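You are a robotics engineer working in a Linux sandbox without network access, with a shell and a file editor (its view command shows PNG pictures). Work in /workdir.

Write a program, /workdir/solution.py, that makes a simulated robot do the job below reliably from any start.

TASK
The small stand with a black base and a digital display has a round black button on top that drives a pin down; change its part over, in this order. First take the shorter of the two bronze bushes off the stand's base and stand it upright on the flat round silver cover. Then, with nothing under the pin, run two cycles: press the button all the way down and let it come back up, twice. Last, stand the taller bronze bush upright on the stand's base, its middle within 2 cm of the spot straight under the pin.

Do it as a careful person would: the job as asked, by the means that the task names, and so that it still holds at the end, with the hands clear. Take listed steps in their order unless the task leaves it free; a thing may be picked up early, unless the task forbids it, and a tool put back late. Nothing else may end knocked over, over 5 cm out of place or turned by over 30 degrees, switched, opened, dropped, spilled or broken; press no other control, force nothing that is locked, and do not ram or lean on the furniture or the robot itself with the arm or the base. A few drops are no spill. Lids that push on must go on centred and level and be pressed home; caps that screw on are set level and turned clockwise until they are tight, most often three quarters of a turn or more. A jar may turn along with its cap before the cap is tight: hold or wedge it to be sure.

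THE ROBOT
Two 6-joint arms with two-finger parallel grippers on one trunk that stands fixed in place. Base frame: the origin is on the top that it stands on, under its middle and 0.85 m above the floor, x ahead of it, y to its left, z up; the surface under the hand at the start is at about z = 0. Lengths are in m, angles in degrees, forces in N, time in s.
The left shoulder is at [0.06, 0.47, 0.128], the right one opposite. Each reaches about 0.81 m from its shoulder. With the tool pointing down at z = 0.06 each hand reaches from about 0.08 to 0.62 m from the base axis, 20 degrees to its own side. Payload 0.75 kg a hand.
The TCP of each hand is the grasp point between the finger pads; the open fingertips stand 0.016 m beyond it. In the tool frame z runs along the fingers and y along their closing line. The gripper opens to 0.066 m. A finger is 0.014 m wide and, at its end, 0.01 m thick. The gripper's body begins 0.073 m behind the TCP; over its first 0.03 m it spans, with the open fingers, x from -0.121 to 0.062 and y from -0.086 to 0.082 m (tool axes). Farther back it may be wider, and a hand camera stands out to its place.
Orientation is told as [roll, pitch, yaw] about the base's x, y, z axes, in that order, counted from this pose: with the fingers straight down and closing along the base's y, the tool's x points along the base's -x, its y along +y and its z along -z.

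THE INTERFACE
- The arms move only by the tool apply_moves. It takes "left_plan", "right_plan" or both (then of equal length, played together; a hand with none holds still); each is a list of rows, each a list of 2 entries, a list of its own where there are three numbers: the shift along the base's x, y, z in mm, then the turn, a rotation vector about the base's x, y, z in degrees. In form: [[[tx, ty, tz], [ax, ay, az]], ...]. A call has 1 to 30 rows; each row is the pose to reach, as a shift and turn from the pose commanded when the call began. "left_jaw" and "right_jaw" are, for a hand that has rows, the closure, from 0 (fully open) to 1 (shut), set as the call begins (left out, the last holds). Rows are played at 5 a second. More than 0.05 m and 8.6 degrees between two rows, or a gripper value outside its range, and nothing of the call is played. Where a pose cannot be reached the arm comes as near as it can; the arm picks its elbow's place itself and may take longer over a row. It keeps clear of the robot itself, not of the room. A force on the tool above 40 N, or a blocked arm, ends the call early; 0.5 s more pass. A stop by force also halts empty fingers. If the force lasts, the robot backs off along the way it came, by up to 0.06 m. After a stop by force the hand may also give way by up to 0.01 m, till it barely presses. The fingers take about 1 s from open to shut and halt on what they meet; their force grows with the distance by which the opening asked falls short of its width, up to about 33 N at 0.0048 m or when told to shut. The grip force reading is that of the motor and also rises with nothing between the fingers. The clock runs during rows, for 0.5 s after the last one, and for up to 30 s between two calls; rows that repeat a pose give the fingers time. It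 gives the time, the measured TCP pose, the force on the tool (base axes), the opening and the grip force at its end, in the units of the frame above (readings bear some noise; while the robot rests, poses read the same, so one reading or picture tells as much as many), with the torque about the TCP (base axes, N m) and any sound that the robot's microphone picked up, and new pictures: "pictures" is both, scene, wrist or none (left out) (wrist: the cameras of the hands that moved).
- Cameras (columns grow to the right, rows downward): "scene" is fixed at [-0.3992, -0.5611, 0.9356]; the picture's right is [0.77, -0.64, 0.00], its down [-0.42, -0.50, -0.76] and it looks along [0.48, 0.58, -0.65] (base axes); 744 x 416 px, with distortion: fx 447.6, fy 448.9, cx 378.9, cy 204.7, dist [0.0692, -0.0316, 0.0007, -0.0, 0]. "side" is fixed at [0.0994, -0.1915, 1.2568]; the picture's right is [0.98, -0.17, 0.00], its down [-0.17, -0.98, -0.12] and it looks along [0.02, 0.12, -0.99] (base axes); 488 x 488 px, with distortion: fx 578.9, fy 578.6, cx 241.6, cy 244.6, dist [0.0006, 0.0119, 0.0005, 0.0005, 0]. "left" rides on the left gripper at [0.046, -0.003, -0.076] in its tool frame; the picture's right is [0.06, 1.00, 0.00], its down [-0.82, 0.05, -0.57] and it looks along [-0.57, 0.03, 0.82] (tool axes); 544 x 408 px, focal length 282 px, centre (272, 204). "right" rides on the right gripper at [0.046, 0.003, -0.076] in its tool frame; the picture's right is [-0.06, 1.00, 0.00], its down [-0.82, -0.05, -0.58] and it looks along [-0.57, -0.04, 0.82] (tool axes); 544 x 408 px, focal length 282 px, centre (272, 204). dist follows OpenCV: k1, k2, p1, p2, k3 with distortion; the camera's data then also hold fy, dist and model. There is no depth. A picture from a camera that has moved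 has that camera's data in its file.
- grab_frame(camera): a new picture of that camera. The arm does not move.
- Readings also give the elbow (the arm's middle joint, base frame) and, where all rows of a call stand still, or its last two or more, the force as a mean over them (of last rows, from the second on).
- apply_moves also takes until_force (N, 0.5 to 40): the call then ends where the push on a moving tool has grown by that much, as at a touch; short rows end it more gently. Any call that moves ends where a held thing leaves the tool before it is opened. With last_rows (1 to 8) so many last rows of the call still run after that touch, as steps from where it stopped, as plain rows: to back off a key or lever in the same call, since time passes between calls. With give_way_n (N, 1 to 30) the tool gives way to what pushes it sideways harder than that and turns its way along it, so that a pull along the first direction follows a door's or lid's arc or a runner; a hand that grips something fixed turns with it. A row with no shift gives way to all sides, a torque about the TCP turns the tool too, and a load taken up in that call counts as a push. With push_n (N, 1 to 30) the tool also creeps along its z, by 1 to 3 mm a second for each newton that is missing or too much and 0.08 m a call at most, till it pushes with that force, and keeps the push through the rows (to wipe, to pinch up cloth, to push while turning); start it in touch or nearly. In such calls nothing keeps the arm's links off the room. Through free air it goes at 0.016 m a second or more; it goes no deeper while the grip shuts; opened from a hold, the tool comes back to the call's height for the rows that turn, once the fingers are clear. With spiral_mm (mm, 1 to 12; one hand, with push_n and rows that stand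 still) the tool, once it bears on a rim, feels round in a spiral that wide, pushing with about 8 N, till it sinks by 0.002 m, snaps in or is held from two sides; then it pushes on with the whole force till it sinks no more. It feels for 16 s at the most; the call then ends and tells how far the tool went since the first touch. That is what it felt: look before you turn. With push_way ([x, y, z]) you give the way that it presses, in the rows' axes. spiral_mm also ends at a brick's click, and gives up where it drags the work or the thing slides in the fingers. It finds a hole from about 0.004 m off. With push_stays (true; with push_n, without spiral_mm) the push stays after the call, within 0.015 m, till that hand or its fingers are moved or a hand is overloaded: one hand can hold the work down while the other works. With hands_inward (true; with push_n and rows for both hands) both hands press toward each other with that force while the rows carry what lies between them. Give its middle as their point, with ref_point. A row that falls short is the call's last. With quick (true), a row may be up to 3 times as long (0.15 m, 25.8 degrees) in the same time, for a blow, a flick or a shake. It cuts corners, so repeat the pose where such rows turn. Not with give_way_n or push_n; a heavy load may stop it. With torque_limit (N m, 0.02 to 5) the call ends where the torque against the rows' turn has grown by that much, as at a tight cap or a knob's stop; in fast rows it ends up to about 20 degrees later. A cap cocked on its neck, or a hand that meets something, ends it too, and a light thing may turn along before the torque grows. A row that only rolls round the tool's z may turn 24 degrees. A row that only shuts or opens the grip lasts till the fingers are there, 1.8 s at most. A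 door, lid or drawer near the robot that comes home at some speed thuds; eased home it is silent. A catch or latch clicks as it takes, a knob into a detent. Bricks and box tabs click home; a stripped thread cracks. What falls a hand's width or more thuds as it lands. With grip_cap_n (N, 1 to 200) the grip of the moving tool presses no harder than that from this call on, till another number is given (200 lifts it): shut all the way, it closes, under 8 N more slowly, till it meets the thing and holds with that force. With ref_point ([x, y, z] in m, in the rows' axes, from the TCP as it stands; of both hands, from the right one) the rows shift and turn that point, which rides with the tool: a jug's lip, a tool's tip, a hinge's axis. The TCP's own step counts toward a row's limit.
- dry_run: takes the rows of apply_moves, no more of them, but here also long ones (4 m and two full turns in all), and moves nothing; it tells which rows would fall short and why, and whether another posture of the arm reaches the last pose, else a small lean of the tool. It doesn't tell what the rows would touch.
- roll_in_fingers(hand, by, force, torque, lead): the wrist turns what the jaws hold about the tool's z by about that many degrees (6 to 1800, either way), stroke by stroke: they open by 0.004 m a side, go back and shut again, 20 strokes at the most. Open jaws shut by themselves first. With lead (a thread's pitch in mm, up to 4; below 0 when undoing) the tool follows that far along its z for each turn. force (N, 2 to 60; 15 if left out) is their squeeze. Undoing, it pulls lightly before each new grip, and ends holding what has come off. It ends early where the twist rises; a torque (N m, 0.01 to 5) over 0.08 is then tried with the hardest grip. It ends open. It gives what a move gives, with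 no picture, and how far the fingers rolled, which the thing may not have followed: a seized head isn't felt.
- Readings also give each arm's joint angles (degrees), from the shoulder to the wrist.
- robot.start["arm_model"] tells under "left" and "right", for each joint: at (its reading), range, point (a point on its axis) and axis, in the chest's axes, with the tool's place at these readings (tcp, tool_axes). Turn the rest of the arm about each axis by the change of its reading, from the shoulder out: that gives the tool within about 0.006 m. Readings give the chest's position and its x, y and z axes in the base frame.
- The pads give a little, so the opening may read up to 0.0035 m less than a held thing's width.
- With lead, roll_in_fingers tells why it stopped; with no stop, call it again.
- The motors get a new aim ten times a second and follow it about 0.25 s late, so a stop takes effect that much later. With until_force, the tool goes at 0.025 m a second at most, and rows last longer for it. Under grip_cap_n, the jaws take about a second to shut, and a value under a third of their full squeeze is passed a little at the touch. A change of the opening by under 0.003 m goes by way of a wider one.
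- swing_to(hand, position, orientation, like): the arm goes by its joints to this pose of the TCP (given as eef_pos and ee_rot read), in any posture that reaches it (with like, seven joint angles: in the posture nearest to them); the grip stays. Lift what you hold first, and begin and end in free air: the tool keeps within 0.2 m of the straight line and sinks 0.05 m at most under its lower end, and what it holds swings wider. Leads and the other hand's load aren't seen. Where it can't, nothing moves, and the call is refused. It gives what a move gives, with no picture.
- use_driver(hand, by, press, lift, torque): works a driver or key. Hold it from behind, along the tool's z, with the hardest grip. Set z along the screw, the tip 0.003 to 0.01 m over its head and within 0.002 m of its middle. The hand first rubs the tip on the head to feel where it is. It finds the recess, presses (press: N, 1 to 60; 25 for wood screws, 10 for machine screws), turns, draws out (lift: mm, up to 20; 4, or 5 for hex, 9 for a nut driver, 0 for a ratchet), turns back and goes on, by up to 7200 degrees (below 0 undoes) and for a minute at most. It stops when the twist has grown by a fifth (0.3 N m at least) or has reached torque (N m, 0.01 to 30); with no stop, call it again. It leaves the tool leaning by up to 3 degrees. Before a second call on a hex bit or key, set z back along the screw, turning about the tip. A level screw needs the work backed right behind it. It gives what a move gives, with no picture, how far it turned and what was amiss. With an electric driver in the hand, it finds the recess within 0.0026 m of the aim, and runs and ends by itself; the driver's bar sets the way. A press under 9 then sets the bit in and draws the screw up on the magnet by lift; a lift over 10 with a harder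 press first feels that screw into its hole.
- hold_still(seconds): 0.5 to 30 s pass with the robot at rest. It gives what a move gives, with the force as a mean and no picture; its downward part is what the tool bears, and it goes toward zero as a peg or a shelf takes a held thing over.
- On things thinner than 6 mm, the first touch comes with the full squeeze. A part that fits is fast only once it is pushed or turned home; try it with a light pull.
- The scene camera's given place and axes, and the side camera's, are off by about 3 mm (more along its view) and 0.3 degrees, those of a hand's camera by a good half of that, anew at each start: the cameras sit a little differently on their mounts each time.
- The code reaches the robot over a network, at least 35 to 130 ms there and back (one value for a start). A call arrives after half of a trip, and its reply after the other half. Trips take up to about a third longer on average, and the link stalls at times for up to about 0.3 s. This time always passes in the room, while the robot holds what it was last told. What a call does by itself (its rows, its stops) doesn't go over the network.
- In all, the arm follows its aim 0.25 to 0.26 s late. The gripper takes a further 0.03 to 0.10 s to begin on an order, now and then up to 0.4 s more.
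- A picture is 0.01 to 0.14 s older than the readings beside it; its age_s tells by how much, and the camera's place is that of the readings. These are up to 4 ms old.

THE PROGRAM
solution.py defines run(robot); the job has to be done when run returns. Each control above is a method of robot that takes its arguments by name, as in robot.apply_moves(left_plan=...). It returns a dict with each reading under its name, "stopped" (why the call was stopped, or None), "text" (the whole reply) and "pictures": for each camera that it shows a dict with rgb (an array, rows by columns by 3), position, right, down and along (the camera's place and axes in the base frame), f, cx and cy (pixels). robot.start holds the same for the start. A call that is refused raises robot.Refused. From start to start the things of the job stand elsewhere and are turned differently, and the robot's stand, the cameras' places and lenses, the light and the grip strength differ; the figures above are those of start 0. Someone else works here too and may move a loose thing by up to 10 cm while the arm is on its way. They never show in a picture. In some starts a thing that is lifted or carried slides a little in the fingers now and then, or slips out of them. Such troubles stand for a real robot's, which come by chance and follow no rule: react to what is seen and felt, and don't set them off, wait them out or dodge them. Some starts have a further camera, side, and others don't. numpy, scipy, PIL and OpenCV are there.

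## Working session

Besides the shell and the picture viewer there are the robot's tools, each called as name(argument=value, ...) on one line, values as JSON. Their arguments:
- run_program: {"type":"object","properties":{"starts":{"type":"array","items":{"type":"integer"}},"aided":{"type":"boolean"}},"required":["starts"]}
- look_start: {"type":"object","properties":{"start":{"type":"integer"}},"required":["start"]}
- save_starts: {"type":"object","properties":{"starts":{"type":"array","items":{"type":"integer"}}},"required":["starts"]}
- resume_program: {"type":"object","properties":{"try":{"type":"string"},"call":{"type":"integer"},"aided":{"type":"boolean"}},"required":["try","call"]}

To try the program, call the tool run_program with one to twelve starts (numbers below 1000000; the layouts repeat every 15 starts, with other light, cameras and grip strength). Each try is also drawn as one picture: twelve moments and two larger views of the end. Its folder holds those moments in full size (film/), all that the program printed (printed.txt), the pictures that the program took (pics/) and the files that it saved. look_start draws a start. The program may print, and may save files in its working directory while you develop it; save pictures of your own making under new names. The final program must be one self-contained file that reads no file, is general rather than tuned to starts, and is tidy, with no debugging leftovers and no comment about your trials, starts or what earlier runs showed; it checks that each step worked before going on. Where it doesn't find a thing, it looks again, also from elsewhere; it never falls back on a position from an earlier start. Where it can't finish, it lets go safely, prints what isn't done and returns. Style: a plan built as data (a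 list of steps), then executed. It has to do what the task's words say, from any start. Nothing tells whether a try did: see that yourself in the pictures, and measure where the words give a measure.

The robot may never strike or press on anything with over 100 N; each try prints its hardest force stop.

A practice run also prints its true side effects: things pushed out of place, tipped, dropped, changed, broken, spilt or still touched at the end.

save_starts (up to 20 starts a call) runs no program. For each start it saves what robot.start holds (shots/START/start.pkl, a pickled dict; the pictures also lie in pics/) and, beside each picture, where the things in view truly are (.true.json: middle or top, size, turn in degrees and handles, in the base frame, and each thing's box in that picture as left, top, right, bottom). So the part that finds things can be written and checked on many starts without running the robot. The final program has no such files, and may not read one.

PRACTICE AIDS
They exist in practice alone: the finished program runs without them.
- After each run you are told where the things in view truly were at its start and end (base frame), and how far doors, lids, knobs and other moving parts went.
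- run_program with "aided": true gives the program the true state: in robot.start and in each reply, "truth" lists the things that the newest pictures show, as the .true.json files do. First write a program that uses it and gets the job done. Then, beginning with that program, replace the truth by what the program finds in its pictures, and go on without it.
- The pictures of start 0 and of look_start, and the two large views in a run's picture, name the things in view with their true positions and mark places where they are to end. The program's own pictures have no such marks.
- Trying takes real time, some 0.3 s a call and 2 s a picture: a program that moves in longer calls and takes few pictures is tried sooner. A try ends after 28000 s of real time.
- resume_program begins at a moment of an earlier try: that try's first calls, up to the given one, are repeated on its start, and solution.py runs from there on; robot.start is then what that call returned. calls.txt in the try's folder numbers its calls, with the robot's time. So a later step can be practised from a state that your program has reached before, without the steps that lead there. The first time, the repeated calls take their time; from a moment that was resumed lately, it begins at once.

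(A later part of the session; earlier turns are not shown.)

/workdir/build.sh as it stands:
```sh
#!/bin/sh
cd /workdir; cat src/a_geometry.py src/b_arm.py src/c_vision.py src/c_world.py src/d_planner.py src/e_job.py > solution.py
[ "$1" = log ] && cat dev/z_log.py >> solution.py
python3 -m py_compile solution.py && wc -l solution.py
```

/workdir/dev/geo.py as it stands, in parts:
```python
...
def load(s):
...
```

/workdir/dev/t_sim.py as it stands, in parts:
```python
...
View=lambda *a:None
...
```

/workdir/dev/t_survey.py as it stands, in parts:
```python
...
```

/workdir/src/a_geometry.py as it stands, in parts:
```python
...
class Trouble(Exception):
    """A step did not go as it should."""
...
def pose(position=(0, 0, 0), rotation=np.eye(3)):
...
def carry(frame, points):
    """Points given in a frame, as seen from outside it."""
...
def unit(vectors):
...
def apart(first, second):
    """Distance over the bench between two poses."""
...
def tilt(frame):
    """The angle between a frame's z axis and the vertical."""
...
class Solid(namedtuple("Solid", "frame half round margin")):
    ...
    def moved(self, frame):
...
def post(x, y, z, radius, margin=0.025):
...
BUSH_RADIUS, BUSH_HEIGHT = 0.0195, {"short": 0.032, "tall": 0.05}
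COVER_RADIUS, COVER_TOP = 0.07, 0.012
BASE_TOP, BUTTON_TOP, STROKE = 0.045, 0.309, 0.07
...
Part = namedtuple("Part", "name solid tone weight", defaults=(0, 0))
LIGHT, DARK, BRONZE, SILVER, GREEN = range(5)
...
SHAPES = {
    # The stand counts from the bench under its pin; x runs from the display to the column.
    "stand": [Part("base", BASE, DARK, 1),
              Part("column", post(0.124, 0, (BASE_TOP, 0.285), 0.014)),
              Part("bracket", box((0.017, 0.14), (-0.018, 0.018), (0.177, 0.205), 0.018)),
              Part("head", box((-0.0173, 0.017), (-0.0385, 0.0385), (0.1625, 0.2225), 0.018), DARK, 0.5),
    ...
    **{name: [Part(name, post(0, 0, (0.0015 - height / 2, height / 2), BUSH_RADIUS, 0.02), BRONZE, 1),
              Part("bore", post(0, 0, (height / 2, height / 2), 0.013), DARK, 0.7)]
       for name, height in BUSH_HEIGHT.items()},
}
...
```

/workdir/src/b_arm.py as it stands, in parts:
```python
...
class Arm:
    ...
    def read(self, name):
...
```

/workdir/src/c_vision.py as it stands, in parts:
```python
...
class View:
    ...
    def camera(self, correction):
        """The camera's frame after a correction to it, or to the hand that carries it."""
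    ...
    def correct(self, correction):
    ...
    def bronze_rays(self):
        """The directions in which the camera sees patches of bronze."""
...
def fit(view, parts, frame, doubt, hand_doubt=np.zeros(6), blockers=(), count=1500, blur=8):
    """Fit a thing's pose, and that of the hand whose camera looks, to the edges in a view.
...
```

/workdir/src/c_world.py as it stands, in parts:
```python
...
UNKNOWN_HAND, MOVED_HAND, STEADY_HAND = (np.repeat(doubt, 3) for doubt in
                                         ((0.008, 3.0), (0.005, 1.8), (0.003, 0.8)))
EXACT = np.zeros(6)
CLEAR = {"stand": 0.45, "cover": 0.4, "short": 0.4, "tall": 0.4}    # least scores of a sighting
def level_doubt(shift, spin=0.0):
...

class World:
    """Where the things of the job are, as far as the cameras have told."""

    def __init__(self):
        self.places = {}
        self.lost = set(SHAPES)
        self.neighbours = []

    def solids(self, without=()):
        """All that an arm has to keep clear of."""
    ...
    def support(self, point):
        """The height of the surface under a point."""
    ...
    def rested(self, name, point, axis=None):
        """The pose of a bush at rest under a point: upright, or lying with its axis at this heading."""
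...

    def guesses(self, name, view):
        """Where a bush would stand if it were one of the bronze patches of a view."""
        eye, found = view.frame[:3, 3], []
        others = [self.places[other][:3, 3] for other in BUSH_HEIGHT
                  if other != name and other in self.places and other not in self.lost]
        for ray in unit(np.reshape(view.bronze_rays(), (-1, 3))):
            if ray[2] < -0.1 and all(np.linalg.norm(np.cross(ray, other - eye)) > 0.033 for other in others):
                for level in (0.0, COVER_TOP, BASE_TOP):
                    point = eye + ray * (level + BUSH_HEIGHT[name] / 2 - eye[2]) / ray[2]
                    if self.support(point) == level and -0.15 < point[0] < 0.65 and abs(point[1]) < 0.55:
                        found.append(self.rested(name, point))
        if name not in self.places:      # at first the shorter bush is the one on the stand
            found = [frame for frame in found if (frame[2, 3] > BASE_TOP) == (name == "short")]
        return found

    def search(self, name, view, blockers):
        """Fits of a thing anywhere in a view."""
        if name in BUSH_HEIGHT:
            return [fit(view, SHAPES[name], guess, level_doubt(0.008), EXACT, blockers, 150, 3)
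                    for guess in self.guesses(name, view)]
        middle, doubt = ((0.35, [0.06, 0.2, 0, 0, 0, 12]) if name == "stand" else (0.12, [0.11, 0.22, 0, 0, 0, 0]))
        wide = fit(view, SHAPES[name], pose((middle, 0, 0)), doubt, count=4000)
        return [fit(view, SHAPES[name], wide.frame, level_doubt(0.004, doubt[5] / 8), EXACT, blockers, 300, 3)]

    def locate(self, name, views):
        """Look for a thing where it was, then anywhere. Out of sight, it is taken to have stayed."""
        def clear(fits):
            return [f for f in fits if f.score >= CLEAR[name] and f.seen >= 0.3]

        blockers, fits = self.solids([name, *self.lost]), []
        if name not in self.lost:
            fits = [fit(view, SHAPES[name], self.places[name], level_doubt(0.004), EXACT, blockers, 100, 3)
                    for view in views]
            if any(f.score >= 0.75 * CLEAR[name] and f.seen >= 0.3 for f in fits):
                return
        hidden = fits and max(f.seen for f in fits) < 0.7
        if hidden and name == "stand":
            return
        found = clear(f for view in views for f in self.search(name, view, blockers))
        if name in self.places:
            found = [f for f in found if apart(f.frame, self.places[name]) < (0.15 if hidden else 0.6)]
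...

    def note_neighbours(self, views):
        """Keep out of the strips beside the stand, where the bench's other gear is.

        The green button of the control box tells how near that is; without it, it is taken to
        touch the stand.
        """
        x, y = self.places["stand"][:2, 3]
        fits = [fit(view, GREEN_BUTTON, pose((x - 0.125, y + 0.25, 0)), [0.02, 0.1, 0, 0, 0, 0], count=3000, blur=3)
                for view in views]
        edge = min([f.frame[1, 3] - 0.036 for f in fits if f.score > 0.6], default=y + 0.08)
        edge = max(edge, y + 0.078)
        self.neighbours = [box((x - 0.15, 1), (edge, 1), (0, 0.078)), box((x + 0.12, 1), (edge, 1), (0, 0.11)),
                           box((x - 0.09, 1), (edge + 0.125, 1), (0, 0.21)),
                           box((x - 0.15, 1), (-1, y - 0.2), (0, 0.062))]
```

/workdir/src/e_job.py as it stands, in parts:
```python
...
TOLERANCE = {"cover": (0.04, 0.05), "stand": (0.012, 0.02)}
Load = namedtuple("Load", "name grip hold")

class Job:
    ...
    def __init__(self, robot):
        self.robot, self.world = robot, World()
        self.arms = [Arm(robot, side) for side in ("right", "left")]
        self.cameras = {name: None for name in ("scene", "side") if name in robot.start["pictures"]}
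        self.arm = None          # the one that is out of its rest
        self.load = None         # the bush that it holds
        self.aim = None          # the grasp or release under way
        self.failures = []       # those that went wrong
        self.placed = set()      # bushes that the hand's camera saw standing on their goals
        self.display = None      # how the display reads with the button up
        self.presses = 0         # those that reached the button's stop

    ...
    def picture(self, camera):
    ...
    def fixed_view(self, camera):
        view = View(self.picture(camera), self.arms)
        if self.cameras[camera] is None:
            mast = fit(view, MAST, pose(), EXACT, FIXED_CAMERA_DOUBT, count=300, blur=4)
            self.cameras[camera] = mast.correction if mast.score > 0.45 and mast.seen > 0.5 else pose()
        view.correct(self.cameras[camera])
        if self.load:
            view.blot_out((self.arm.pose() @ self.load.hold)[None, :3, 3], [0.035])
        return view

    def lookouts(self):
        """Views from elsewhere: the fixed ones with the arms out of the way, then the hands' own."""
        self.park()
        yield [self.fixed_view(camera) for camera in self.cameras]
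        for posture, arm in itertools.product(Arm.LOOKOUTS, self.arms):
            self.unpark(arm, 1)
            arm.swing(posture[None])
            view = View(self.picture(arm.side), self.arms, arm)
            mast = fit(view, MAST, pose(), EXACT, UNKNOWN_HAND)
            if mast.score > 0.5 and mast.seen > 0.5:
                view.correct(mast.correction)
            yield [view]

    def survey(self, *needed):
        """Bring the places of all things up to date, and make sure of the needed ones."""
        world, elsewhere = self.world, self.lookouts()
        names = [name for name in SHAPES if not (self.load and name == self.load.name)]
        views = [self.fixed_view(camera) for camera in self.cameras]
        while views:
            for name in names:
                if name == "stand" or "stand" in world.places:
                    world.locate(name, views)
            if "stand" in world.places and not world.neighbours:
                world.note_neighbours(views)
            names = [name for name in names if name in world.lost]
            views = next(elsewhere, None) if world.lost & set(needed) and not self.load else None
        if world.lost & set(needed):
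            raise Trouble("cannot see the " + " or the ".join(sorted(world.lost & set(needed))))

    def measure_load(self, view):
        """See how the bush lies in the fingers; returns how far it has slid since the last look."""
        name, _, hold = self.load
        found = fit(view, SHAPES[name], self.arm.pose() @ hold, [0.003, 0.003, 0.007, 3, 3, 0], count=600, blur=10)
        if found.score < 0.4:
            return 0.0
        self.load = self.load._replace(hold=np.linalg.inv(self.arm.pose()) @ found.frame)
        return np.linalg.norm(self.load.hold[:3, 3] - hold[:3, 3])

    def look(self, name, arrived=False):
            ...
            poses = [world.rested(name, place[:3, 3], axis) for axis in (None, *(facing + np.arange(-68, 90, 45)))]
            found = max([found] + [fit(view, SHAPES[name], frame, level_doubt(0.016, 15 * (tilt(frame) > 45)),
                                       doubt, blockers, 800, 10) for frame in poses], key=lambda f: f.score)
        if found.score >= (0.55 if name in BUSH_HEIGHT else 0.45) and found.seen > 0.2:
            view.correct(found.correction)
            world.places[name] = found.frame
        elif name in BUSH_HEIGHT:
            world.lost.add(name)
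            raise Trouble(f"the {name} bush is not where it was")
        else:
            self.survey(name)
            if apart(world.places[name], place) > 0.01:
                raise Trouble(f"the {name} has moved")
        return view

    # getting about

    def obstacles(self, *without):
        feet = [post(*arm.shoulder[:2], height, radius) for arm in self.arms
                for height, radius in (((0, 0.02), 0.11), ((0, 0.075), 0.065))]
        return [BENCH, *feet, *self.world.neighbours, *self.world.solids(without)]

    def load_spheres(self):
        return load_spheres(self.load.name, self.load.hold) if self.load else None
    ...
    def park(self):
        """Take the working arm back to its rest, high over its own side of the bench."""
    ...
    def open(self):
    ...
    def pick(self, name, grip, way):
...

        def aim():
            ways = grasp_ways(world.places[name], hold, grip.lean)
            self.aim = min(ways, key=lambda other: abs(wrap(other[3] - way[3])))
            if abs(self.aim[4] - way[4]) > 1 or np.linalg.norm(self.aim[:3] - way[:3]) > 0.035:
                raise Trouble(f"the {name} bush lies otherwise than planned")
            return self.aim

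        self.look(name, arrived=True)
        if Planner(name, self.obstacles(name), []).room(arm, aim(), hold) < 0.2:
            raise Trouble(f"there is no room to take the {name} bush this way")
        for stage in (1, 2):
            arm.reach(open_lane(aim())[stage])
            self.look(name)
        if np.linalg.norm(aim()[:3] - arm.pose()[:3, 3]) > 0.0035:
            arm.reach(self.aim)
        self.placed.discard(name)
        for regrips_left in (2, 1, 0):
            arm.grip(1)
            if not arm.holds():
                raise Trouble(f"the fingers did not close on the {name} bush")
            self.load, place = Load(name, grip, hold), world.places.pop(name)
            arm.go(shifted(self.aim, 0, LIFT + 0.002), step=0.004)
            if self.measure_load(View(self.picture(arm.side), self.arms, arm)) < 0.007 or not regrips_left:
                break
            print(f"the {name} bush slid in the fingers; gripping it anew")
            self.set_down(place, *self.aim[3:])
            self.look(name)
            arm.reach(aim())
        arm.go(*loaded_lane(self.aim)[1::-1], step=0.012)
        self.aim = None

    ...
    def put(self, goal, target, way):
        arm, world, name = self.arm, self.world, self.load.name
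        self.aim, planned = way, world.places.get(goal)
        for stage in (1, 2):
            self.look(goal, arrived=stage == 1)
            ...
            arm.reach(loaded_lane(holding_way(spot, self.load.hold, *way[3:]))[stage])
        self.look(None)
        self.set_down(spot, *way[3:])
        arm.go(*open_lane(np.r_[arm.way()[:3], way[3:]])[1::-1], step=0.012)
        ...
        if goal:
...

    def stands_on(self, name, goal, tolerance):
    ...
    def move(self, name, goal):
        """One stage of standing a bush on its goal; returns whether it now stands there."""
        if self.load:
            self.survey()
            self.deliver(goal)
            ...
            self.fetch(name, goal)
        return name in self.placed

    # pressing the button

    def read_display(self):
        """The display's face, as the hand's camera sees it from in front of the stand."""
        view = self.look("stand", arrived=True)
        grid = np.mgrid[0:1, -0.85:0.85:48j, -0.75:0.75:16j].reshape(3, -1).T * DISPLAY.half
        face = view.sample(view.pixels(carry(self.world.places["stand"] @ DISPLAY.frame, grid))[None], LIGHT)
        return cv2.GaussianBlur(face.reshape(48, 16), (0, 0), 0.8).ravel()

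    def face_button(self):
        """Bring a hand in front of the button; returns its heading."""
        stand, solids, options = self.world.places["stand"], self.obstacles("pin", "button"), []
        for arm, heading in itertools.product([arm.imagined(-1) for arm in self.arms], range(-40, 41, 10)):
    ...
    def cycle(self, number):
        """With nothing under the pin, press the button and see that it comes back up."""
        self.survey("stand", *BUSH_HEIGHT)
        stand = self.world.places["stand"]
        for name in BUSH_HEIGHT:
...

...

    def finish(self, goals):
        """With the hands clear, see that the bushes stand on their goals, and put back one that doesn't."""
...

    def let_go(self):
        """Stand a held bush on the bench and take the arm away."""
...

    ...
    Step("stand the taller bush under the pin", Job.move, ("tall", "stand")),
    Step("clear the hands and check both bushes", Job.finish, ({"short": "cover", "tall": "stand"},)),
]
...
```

```bash
cd /workdir; python3 - <<'EOF'
p='src/a_geometry.py'; s=open(p).read()
s=s.replace('''              Part("bore", post(0, 0, (height / 2, height / 2), 0.013), DARK, 0.7)]
''','''              *(Part("bore", post(0, 0, (end, end), 0.013), DARK, 0.7) for end in (-height / 2, height / 2))]
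''')
open(p,'w').write(s)

p='src/c_world.py'; s=open(p).read()
a=s.index("    def guesses(self"); b=s.index("    def note_neighbours")
s=s[:a]+'''    def guesses(self, name, view):
        """The points at which a bush would be if it were one of the bronze patches of a view."""
        eye, points = view.frame[:3, 3], []
        others = [self.places[other][:3, 3] for other in BUSH_HEIGHT
                  if other != name and other in self.places and other not in self.lost]
        for ray in unit(np.reshape(view.bronze_rays(), (-1, 3))):
            if ray[2] < -0.1 and all(np.linalg.norm(np.cross(ray, other - eye)) > 0.03 for other in others):
                for level in (0.0, COVER_TOP, BASE_TOP):
                    point = eye + ray * (level + BUSH_HEIGHT[name] / 2 - eye[2]) / ray[2]
                    if self.support(point) == level and -0.15 < point[0] < 0.65 and abs(point[1]) < 0.55:
                        points.append(point)
        if name not in self.places:      # at first the shorter bush is the one on the stand
            points = [point for point in points if (point[2] > BASE_TOP) == (name == "short")]
        return points

    def search(self, name, view, blockers):
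        """Fits of a thing anywhere in a view."""
        def refine(frame, shift, spin):
            if view.carrier:
                return fit(view, SHAPES[name], frame, level_doubt(2.5 * shift, spin), STEADY_HAND, blockers, 800, 10)
            return fit(view, SHAPES[name], frame, level_doubt(shift, spin), EXACT, blockers, 200, 3)

        if name in BUSH_HEIGHT:
            fits = []
            for point in self.guesses(name, view):
                fits.append(refine(self.rested(name, point), 0.008, 0))
                if name in self.places and fits[-1].score < 0.75:
                    fits += [refine(self.rested(name, point, axis), 0.008, 15) for axis in range(0, 180, 45)]
            return fits
        middle, doubt = ((0.35, [0.06, 0.2, 0, 0, 0, 12]) if name == "stand" else (0.12, [0.11, 0.22, 0, 0, 0, 0]))
        wide = fit(view, SHAPES[name], pose((middle, 0, 0)), doubt, count=4000)
        if view.carrier and name in self.places:
            wide = fit(view, SHAPES[name], self.places[name], level_doubt(0.05), STEADY_HAND, blockers, 4000, 14)
        return [refine(wide.frame, 0.004, doubt[5] / 8)]

    def locate(self, name, views):
        """Look for a thing where it was, then anywhere. Out of sight, it is taken to have stayed."""
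        blockers, fits = self.solids([name, *self.lost]), []
        if name not in self.lost:
            place = self.places[name]
            fits = [fit(view, SHAPES[name], place, level_doubt(0.005), EXACT, blockers, 150, 3) for view in views]
            best = max(fits, key=weight_of)
            if best.score > 0.65 and best.seen > 0.6 and apart(best.frame, place) > 0.008:
                self.places[name] = best.frame
            if any(f.score >= CLEAR[name] and f.seen >= 0.3 for f in fits):
                return
        hidden = fits and max(f.seen for f in fits) < 0.7
        if hidden and name == "stand":
            return
        found = [f for view in views for f in self.search(name, view, blockers)
                 if f.score >= CLEAR[name] and f.seen >= 0.3 and not (hidden and apart(f.frame, place) > 0.15)]
        if found:
            best = max(found, key=weight_of)
            self.places[name] = best.frame.copy()
            self.places[name][:2, 3] = np.mean([f.frame[:2, 3] for f in found if apart(f.frame, best.frame) < 0.015], 0)
            self.lost.discard(name)
        elif not hidden:
            self.lost.add(name)

'''+s[b:]
s=s.replace('''class World:''','''def weight_of(sighting):
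    return sighting.score * sighting.seen ** 0.5


class World:''')
open(p,'w').write(s)

p='src/e_job.py'; s=open(p).read()
s=s.replace('''            self.cameras[camera] = mast.correction if mast.score > 0.45 and mast.seen > 0.5 else pose()
''','''            given, fitted = (unit(carry(np.linalg.inv(view.camera(c)), np.zeros((1, 3)))) for c in (pose(), mast.correction))
            likely = mast.score > 0.45 and mast.seen > 0.5 and np.linalg.norm(fitted - given) < np.radians(0.75)
            self.cameras[camera] = mast.correction if likely else pose()
''')
a=s.index("    def measure_load(self"); b=s.index("    # getting about")
s=s[:a]+'''    def hand_view(self):
        return View(self.picture(self.arm.side), self.arms, self.arm)

    def measure_load(self, view):
        """See how the bush lies in the fingers; returns how far it has slid since the last look."""
        name, _, hold = self.load
        found = fit(view, SHAPES[name], self.arm.pose() @ hold, [0.003, 0.003, 0.007, 3, 3, 0], count=600, blur=10)
        if found.score < 0.4:
            return 0.0
        place = (np.linalg.inv(self.arm.pose()) @ found.frame)[:3, 3]
        self.load = self.load._replace(hold=pose(place, hold[:3, :3]))
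        return np.linalg.norm(place - hold[:3, 3])

    def blockers(self, name):
        """All that may hide a thing from the hand's camera."""
        held = [SHAPES[self.load.name][0].solid.moved(self.arm.pose() @ self.load.hold)] if self.load else []
        return self.world.solids([name]) + held

    def measure_hand(self, view, doubt):
        """Correct the hand's pose by the stand; returns whether enough of the stand shows for that."""
        for doubt in (doubt, np.minimum(doubt, MOVED_HAND)):
            stand = fit(view, SHAPES["stand"], self.world.places["stand"], EXACT, doubt, self.blockers("stand"))
            if stand.score < 0.6 or stand.seen < 0.2:
                return False
            view.correct(stand.correction)
            self.arm.calibrated = True
        return True

    def measure_thing(self, view, name, shift, doubt):
        """Find a bush or the cover from the hand: near where it was, else anywhere in sight."""
        place, blockers = self.world.places[name], self.blockers(name)
        fits = [fit(view, SHAPES[name], place, level_doubt(shift, 8 * (tilt(place) > 45)), doubt, blockers, 800, 10)]
        if fits[0].score < 0.7:
            fits += self.world.search(name, view, blockers)
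        found = max(fits, key=lambda f: f.score * (f.seen > 0.2) + 0.05 * (f is fits[0]))
        if found.score < 0.5 or found.seen <= 0.2:
            self.world.lost.add(name)
            raise Trouble(f"the {WORDS[name]} is not where it was")
        view.correct(found.correction)
        self.world.places[name] = found.frame

    def look(self, *names, arrived=False):
        """Measure the hand, its load and the named things by the hand's camera; returns the view.

        Just arrived, the hand is in more doubt, and the stand, wherever it shows, tells most about it.
        """
        view = self.hand_view()
        doubt = (MOVED_HAND if self.arm.calibrated else UNKNOWN_HAND) if arrived else STEADY_HAND
        if self.load:
            self.measure_load(view)
        if (arrived or "stand" in names) and self.measure_hand(view, doubt):
            doubt = STEADY_HAND
        elif arrived and "stand" in names:
            raise Trouble("the stand is not where it was")
        for name in names:
            if name not in (None, "stand"):
                self.measure_thing(view, name, 0.009 if arrived else 0.004, doubt)
                doubt = STEADY_HAND
        return view

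'''+s[b:]
s=s.replace('''            view = View(self.picture(arm.side), self.arms, arm)
            mast''','''            view = self.hand_view()
            mast''')
s=s.replace("self.measure_load(View(self.picture(arm.side), self.arms, arm))","self.measure_load(self.hand_view())")
s=s.replace("        self.look(None)\n","        self.look()\n")
s=s.replace('''        self.look(name, arrived=True)
        if goal:
            self.look(goal)
''','''        self.look(name, goal, arrived=True)
        if goal:
''')
s=s.replace('''Load = namedtuple''','''WORDS = {"stand": "stand", "cover": "cover", "short": "shorter bush", "tall": "taller bush"}
Load = namedtuple''')
s=s.replace("the {name} bush","the {WORDS[name]}")
s=s.replace('''" or the ".join(sorted(world.lost & set(needed)))''','''" or the ".join(WORDS[name] for name in needed if name in world.lost)''')
s=s.replace('''        self.placed = set()      # bushes that the hand's camera saw standing on their goals
''','''        self.goals = {}          # where the bushes taken up so far belong
        self.placed = set()      # those that the hand's camera saw standing there
''')
s=s.replace('''        """One stage of standing a bush on its goal; returns whether it now stands there."""
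''','''        """One stage of standing a bush on its goal; returns whether it now stands there."""
        self.goals[name] = goal
''')
s=s.replace('''        return name in self.placed

''','''        return name in self.placed

    def in_order(self):
        """Whether the bushes placed so far are still there; if not, work on the first that isn't."""
        if not self.load:
            self.survey(*SHAPES)
            self.placed = {name for name in self.placed
                           if self.stands_on(name, self.goals[name], TOLERANCE[self.goals[name]][1])}
        astray = [self.load.name] if self.load else [name for name in self.goals if name not in self.placed]
        if astray:
            self.move(astray[0], self.goals[astray[0]])
        return not astray

''')
s=s.replace('''        self.survey("stand", *BUSH_HEIGHT)
        stand = self''','''        if not self.in_order():
            return False
        stand = self''')
a=s.index("    def finish(self"); b=s.index("    def let_go")
s=s[:a]+'''    def finish(self):
        """With the hands clear, see that both bushes stand where they belong."""
        if len(self.placed) == len(self.goals):
            self.park()
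        return self.in_order() and not self.arm

'''+s[b:]
s=s.replace('''Job.finish, ({"short": "cover", "tall": "stand"},)),''','''Job.finish, ()),''')
open(p,'w').write(s)
EOF
sed -i 's/^View=lambda.*/Job.hand_view=lambda j:None/' dev/t_sim.py; OMP_NUM_THREADS=1 python3 dev/t_sim.py "[1]"
(OMP_NUM_THREADS=1 python3 dev/t_survey.py scene "range(15)" > /tmp/a.txt &  OMP_NUM_THREADS=1 python3 dev/t_survey.py scene,side "range(15)" > /tmp/b.txt; wait); cat /tmp/a.txt /tmp/b.txt
```

```text
1 True 1.9s swing r+1 | swing r-1 | PICK short r lean63 h0 r0.86 | PUT cover [ 0.15 -0.28] h0 r0.86 | PRESS r h0 | PRESS r h0 | PICK tall r lean63 h30 r1.00 | PUT stand  h0 r0.72 | swing r+1
 0 st   1  -4 | co  -1  -4 | sh   0  -3 | ta  -0  -1 | yaw 0.0 edge  -3   3.8 0.8
 1 st  -2  -2 | co  -2  -2 | sh  -2  -2 | ta   0  -1 | yaw -0.1 edge  -1   3.5 0.7
 2 st  -9  -3 | co  -9  -1 | sh  -8  -3 | ta  -6  -2 | yaw 0.6 edge  -3   3.5 0.7
 3 st  -0  -3 | co  -3  -4 | sh   0  -3 | ta   0  -1 | yaw -0.5 edge  -2   3.5 0.7
 4 st  -0  -2 | co  -3  -3 | sh  -1  -2 | ta  -2  -1 | yaw -0.5 edge  -2   3.7 0.7
 5 st -11  -5 | co  -6  -1 | sh -10  -4 | ta  -6  -3 | yaw -0.0 edge  -4   3.6 0.7
 6 st  -2   7 | co  -1   4 | sh  -3   6 | ta  -3   6 | yaw -0.2 edge   7   3.1 0.7
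 7 st  -1  -2 | co  -0  -1 | sh   1  -0 | ta  -1  -1 | yaw 0.8 edge  -1   3.4 0.7
 8 st   2   1 | co  -1  -2 | sh   2  -0 | ta  -1   0 | yaw -0.4 edge   2   3.9 0.8
 9 st  -1  -2 | co  -2  -2 | sh  -2  -2 | ta  -2  -2 | yaw -0.6 edge  -2   3.5 0.7
10 st  -2  -2 | co  -1  -2 | sh  -2  -1 | ta  -2  -2 | yaw -0.1 edge  -2   3.3 0.7
11 st  -4  -4 | co  -3  -3 | sh  -5  -5 | ta  -3  -6 | yaw 3.2 edge  -3   2.8 0.6
12 st  -6   1 | co  -4  -0 | sh  -6   1 | ta  -3  -0 | yaw 0.6 edge -195   4.4 0.7
13 st   0  -3 | co  -4  -4 | sh  -1  -4 | ta  -2  -4 | yaw 0.4 edge  -3   3.4 0.6
14 st  -1  -2 | co  -3  -2 | sh  -1  -2 | ta  -1  -3 | yaw -0.1 edge  -2   3.3 0.7
 0 st  -0  -3 | co  -1  -2 | sh  -2  -2 | ta   1  -2 | yaw 0.0 edge  -3   7.5 1.5
 1 st   0  -1 | co   0  -1 | sh  -0  -0 | ta   2   1 | yaw -0.1 edge  -1   6.2 1.5
 2 st  -5  -1 | co  -5  -0 | sh  -5  -1 | ta  -3   0 | yaw 0.6 edge  -3   7.3 1.3
 3 st  -0  -2 | co  -2  -2 | sh  -1  -2 | ta  -1  -1 | yaw -0.5 edge  -2   6.5 1.3
 4 st  -1  -3 | co  -2  -3 | sh  -2  -3 | ta  -0  -2 | yaw -0.5 edge  -3   7.9 1.2
 5 st  -6  -2 | co  -4   0 | sh  -6  -1 | ta  -2  -0 | yaw -0.0 edge  -4   6.5 1.0
 6 st  -2   7 | co   0   1 | sh  -1   2 | ta  -0   1 | yaw -0.2 edge   7   7.2 1.7
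 7 st   0  -2 | co   0  -1 | sh   1  -0 | ta   0  -2 | yaw 0.8 edge  -1   7.0 1.2
 8 st   1   1 | co   0  -1 | sh   2   0 | ta   1   2 | yaw -0.4 edge   2   6.3 1.2
 9 st  -1  -1 | co  -1  -1 | sh  -2  -1 | ta  -1  -0 | yaw -0.6 edge  -2   6.6 1.3
10 st  -2  -1 | co  -2  -1 | sh  -3  -1 | ta  -0  -1 | yaw -0.1 edge  -2   7.3 1.4
11 st  -2  -1 | co  -2  -1 | sh  -3  -1 | ta  -1  -2 | yaw 3.2 edge  -3   6.2 1.3
12 st  -2   1 | co  -1   0 | sh  -2   1 | ta  -0  -0 | yaw 0.6 edge   0   6.0 1.4
13 st  -1   3 | co  -4   1 | sh  -2   2 | ta  -2  -4 | yaw 0.3 edge   1   7.2 1.2
14 st   0  -0 | co  -1  -1 | sh   1  -0 | ta   2  -1 | yaw -0.1 edge  -2   6.5 1.0
```

```bash
cd /workdir; cat > dev/sum.py <<'EOF'
# compact summary of run logs: sum.py prefix
import sys,glob,re
for d in sorted(glob.glob('runs/'+sys.argv[1]+'*')):
    out=[]; cur=None
    try: lines=open(d+'/log.txt').read().splitlines()
    except: continue
    best={}
    def flush():
        global best
        if best: out.append('['+cur+':'+' '.join('%s%.2f%s'%(k[:2],v[0],v[1]) for k,v in best.items())+']')
        best={}
    for l in lines:
        t=l.split()
        if t[0]=='pic': flush(); cur=t[1]
        elif t[0]=='fit' and t[2]=='W':
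            sc=float(t[4]); m=re.search(r'ERR \[(.*)\]',l); e=''
            if m and t[1]!='stand' and len(sys.argv)>2: e='(%s)'%','.join('%.0f'%float(x) for x in m.group(1).split())
            if float(t[6])>.2 and (t[1] not in best or sc>best[t[1]][0]): best[t[1]]=(sc,e)
        elif t[0] in('PICK','PUT','PRESS','RECOVER'): flush(); out.append('\n  '+(l[:90] if t[0]=='RECOVER' else ' '.join(t[:3] if t[0]=='PICK' else t[:2] if t[0]=='PUT' else t[:1])+' h%s l%s'%tuple(l.strip('] ').split()[-2:])))
        elif t[0] in('lower','display'): flush(); out.append(t[0][:4]+t[-1])
        elif t[0]=='hold' and float(t[-3])>3: flush(); out.append('SLID'+t[-3])
        elif t[0]=='may_go' and t[1]=='False': flush(); out.append('NOGO')
    flush(); print(d[5:],' '.join(out).replace('0.','.'))
EOF
./build.sh log
```

```text
1397 solution.py
```

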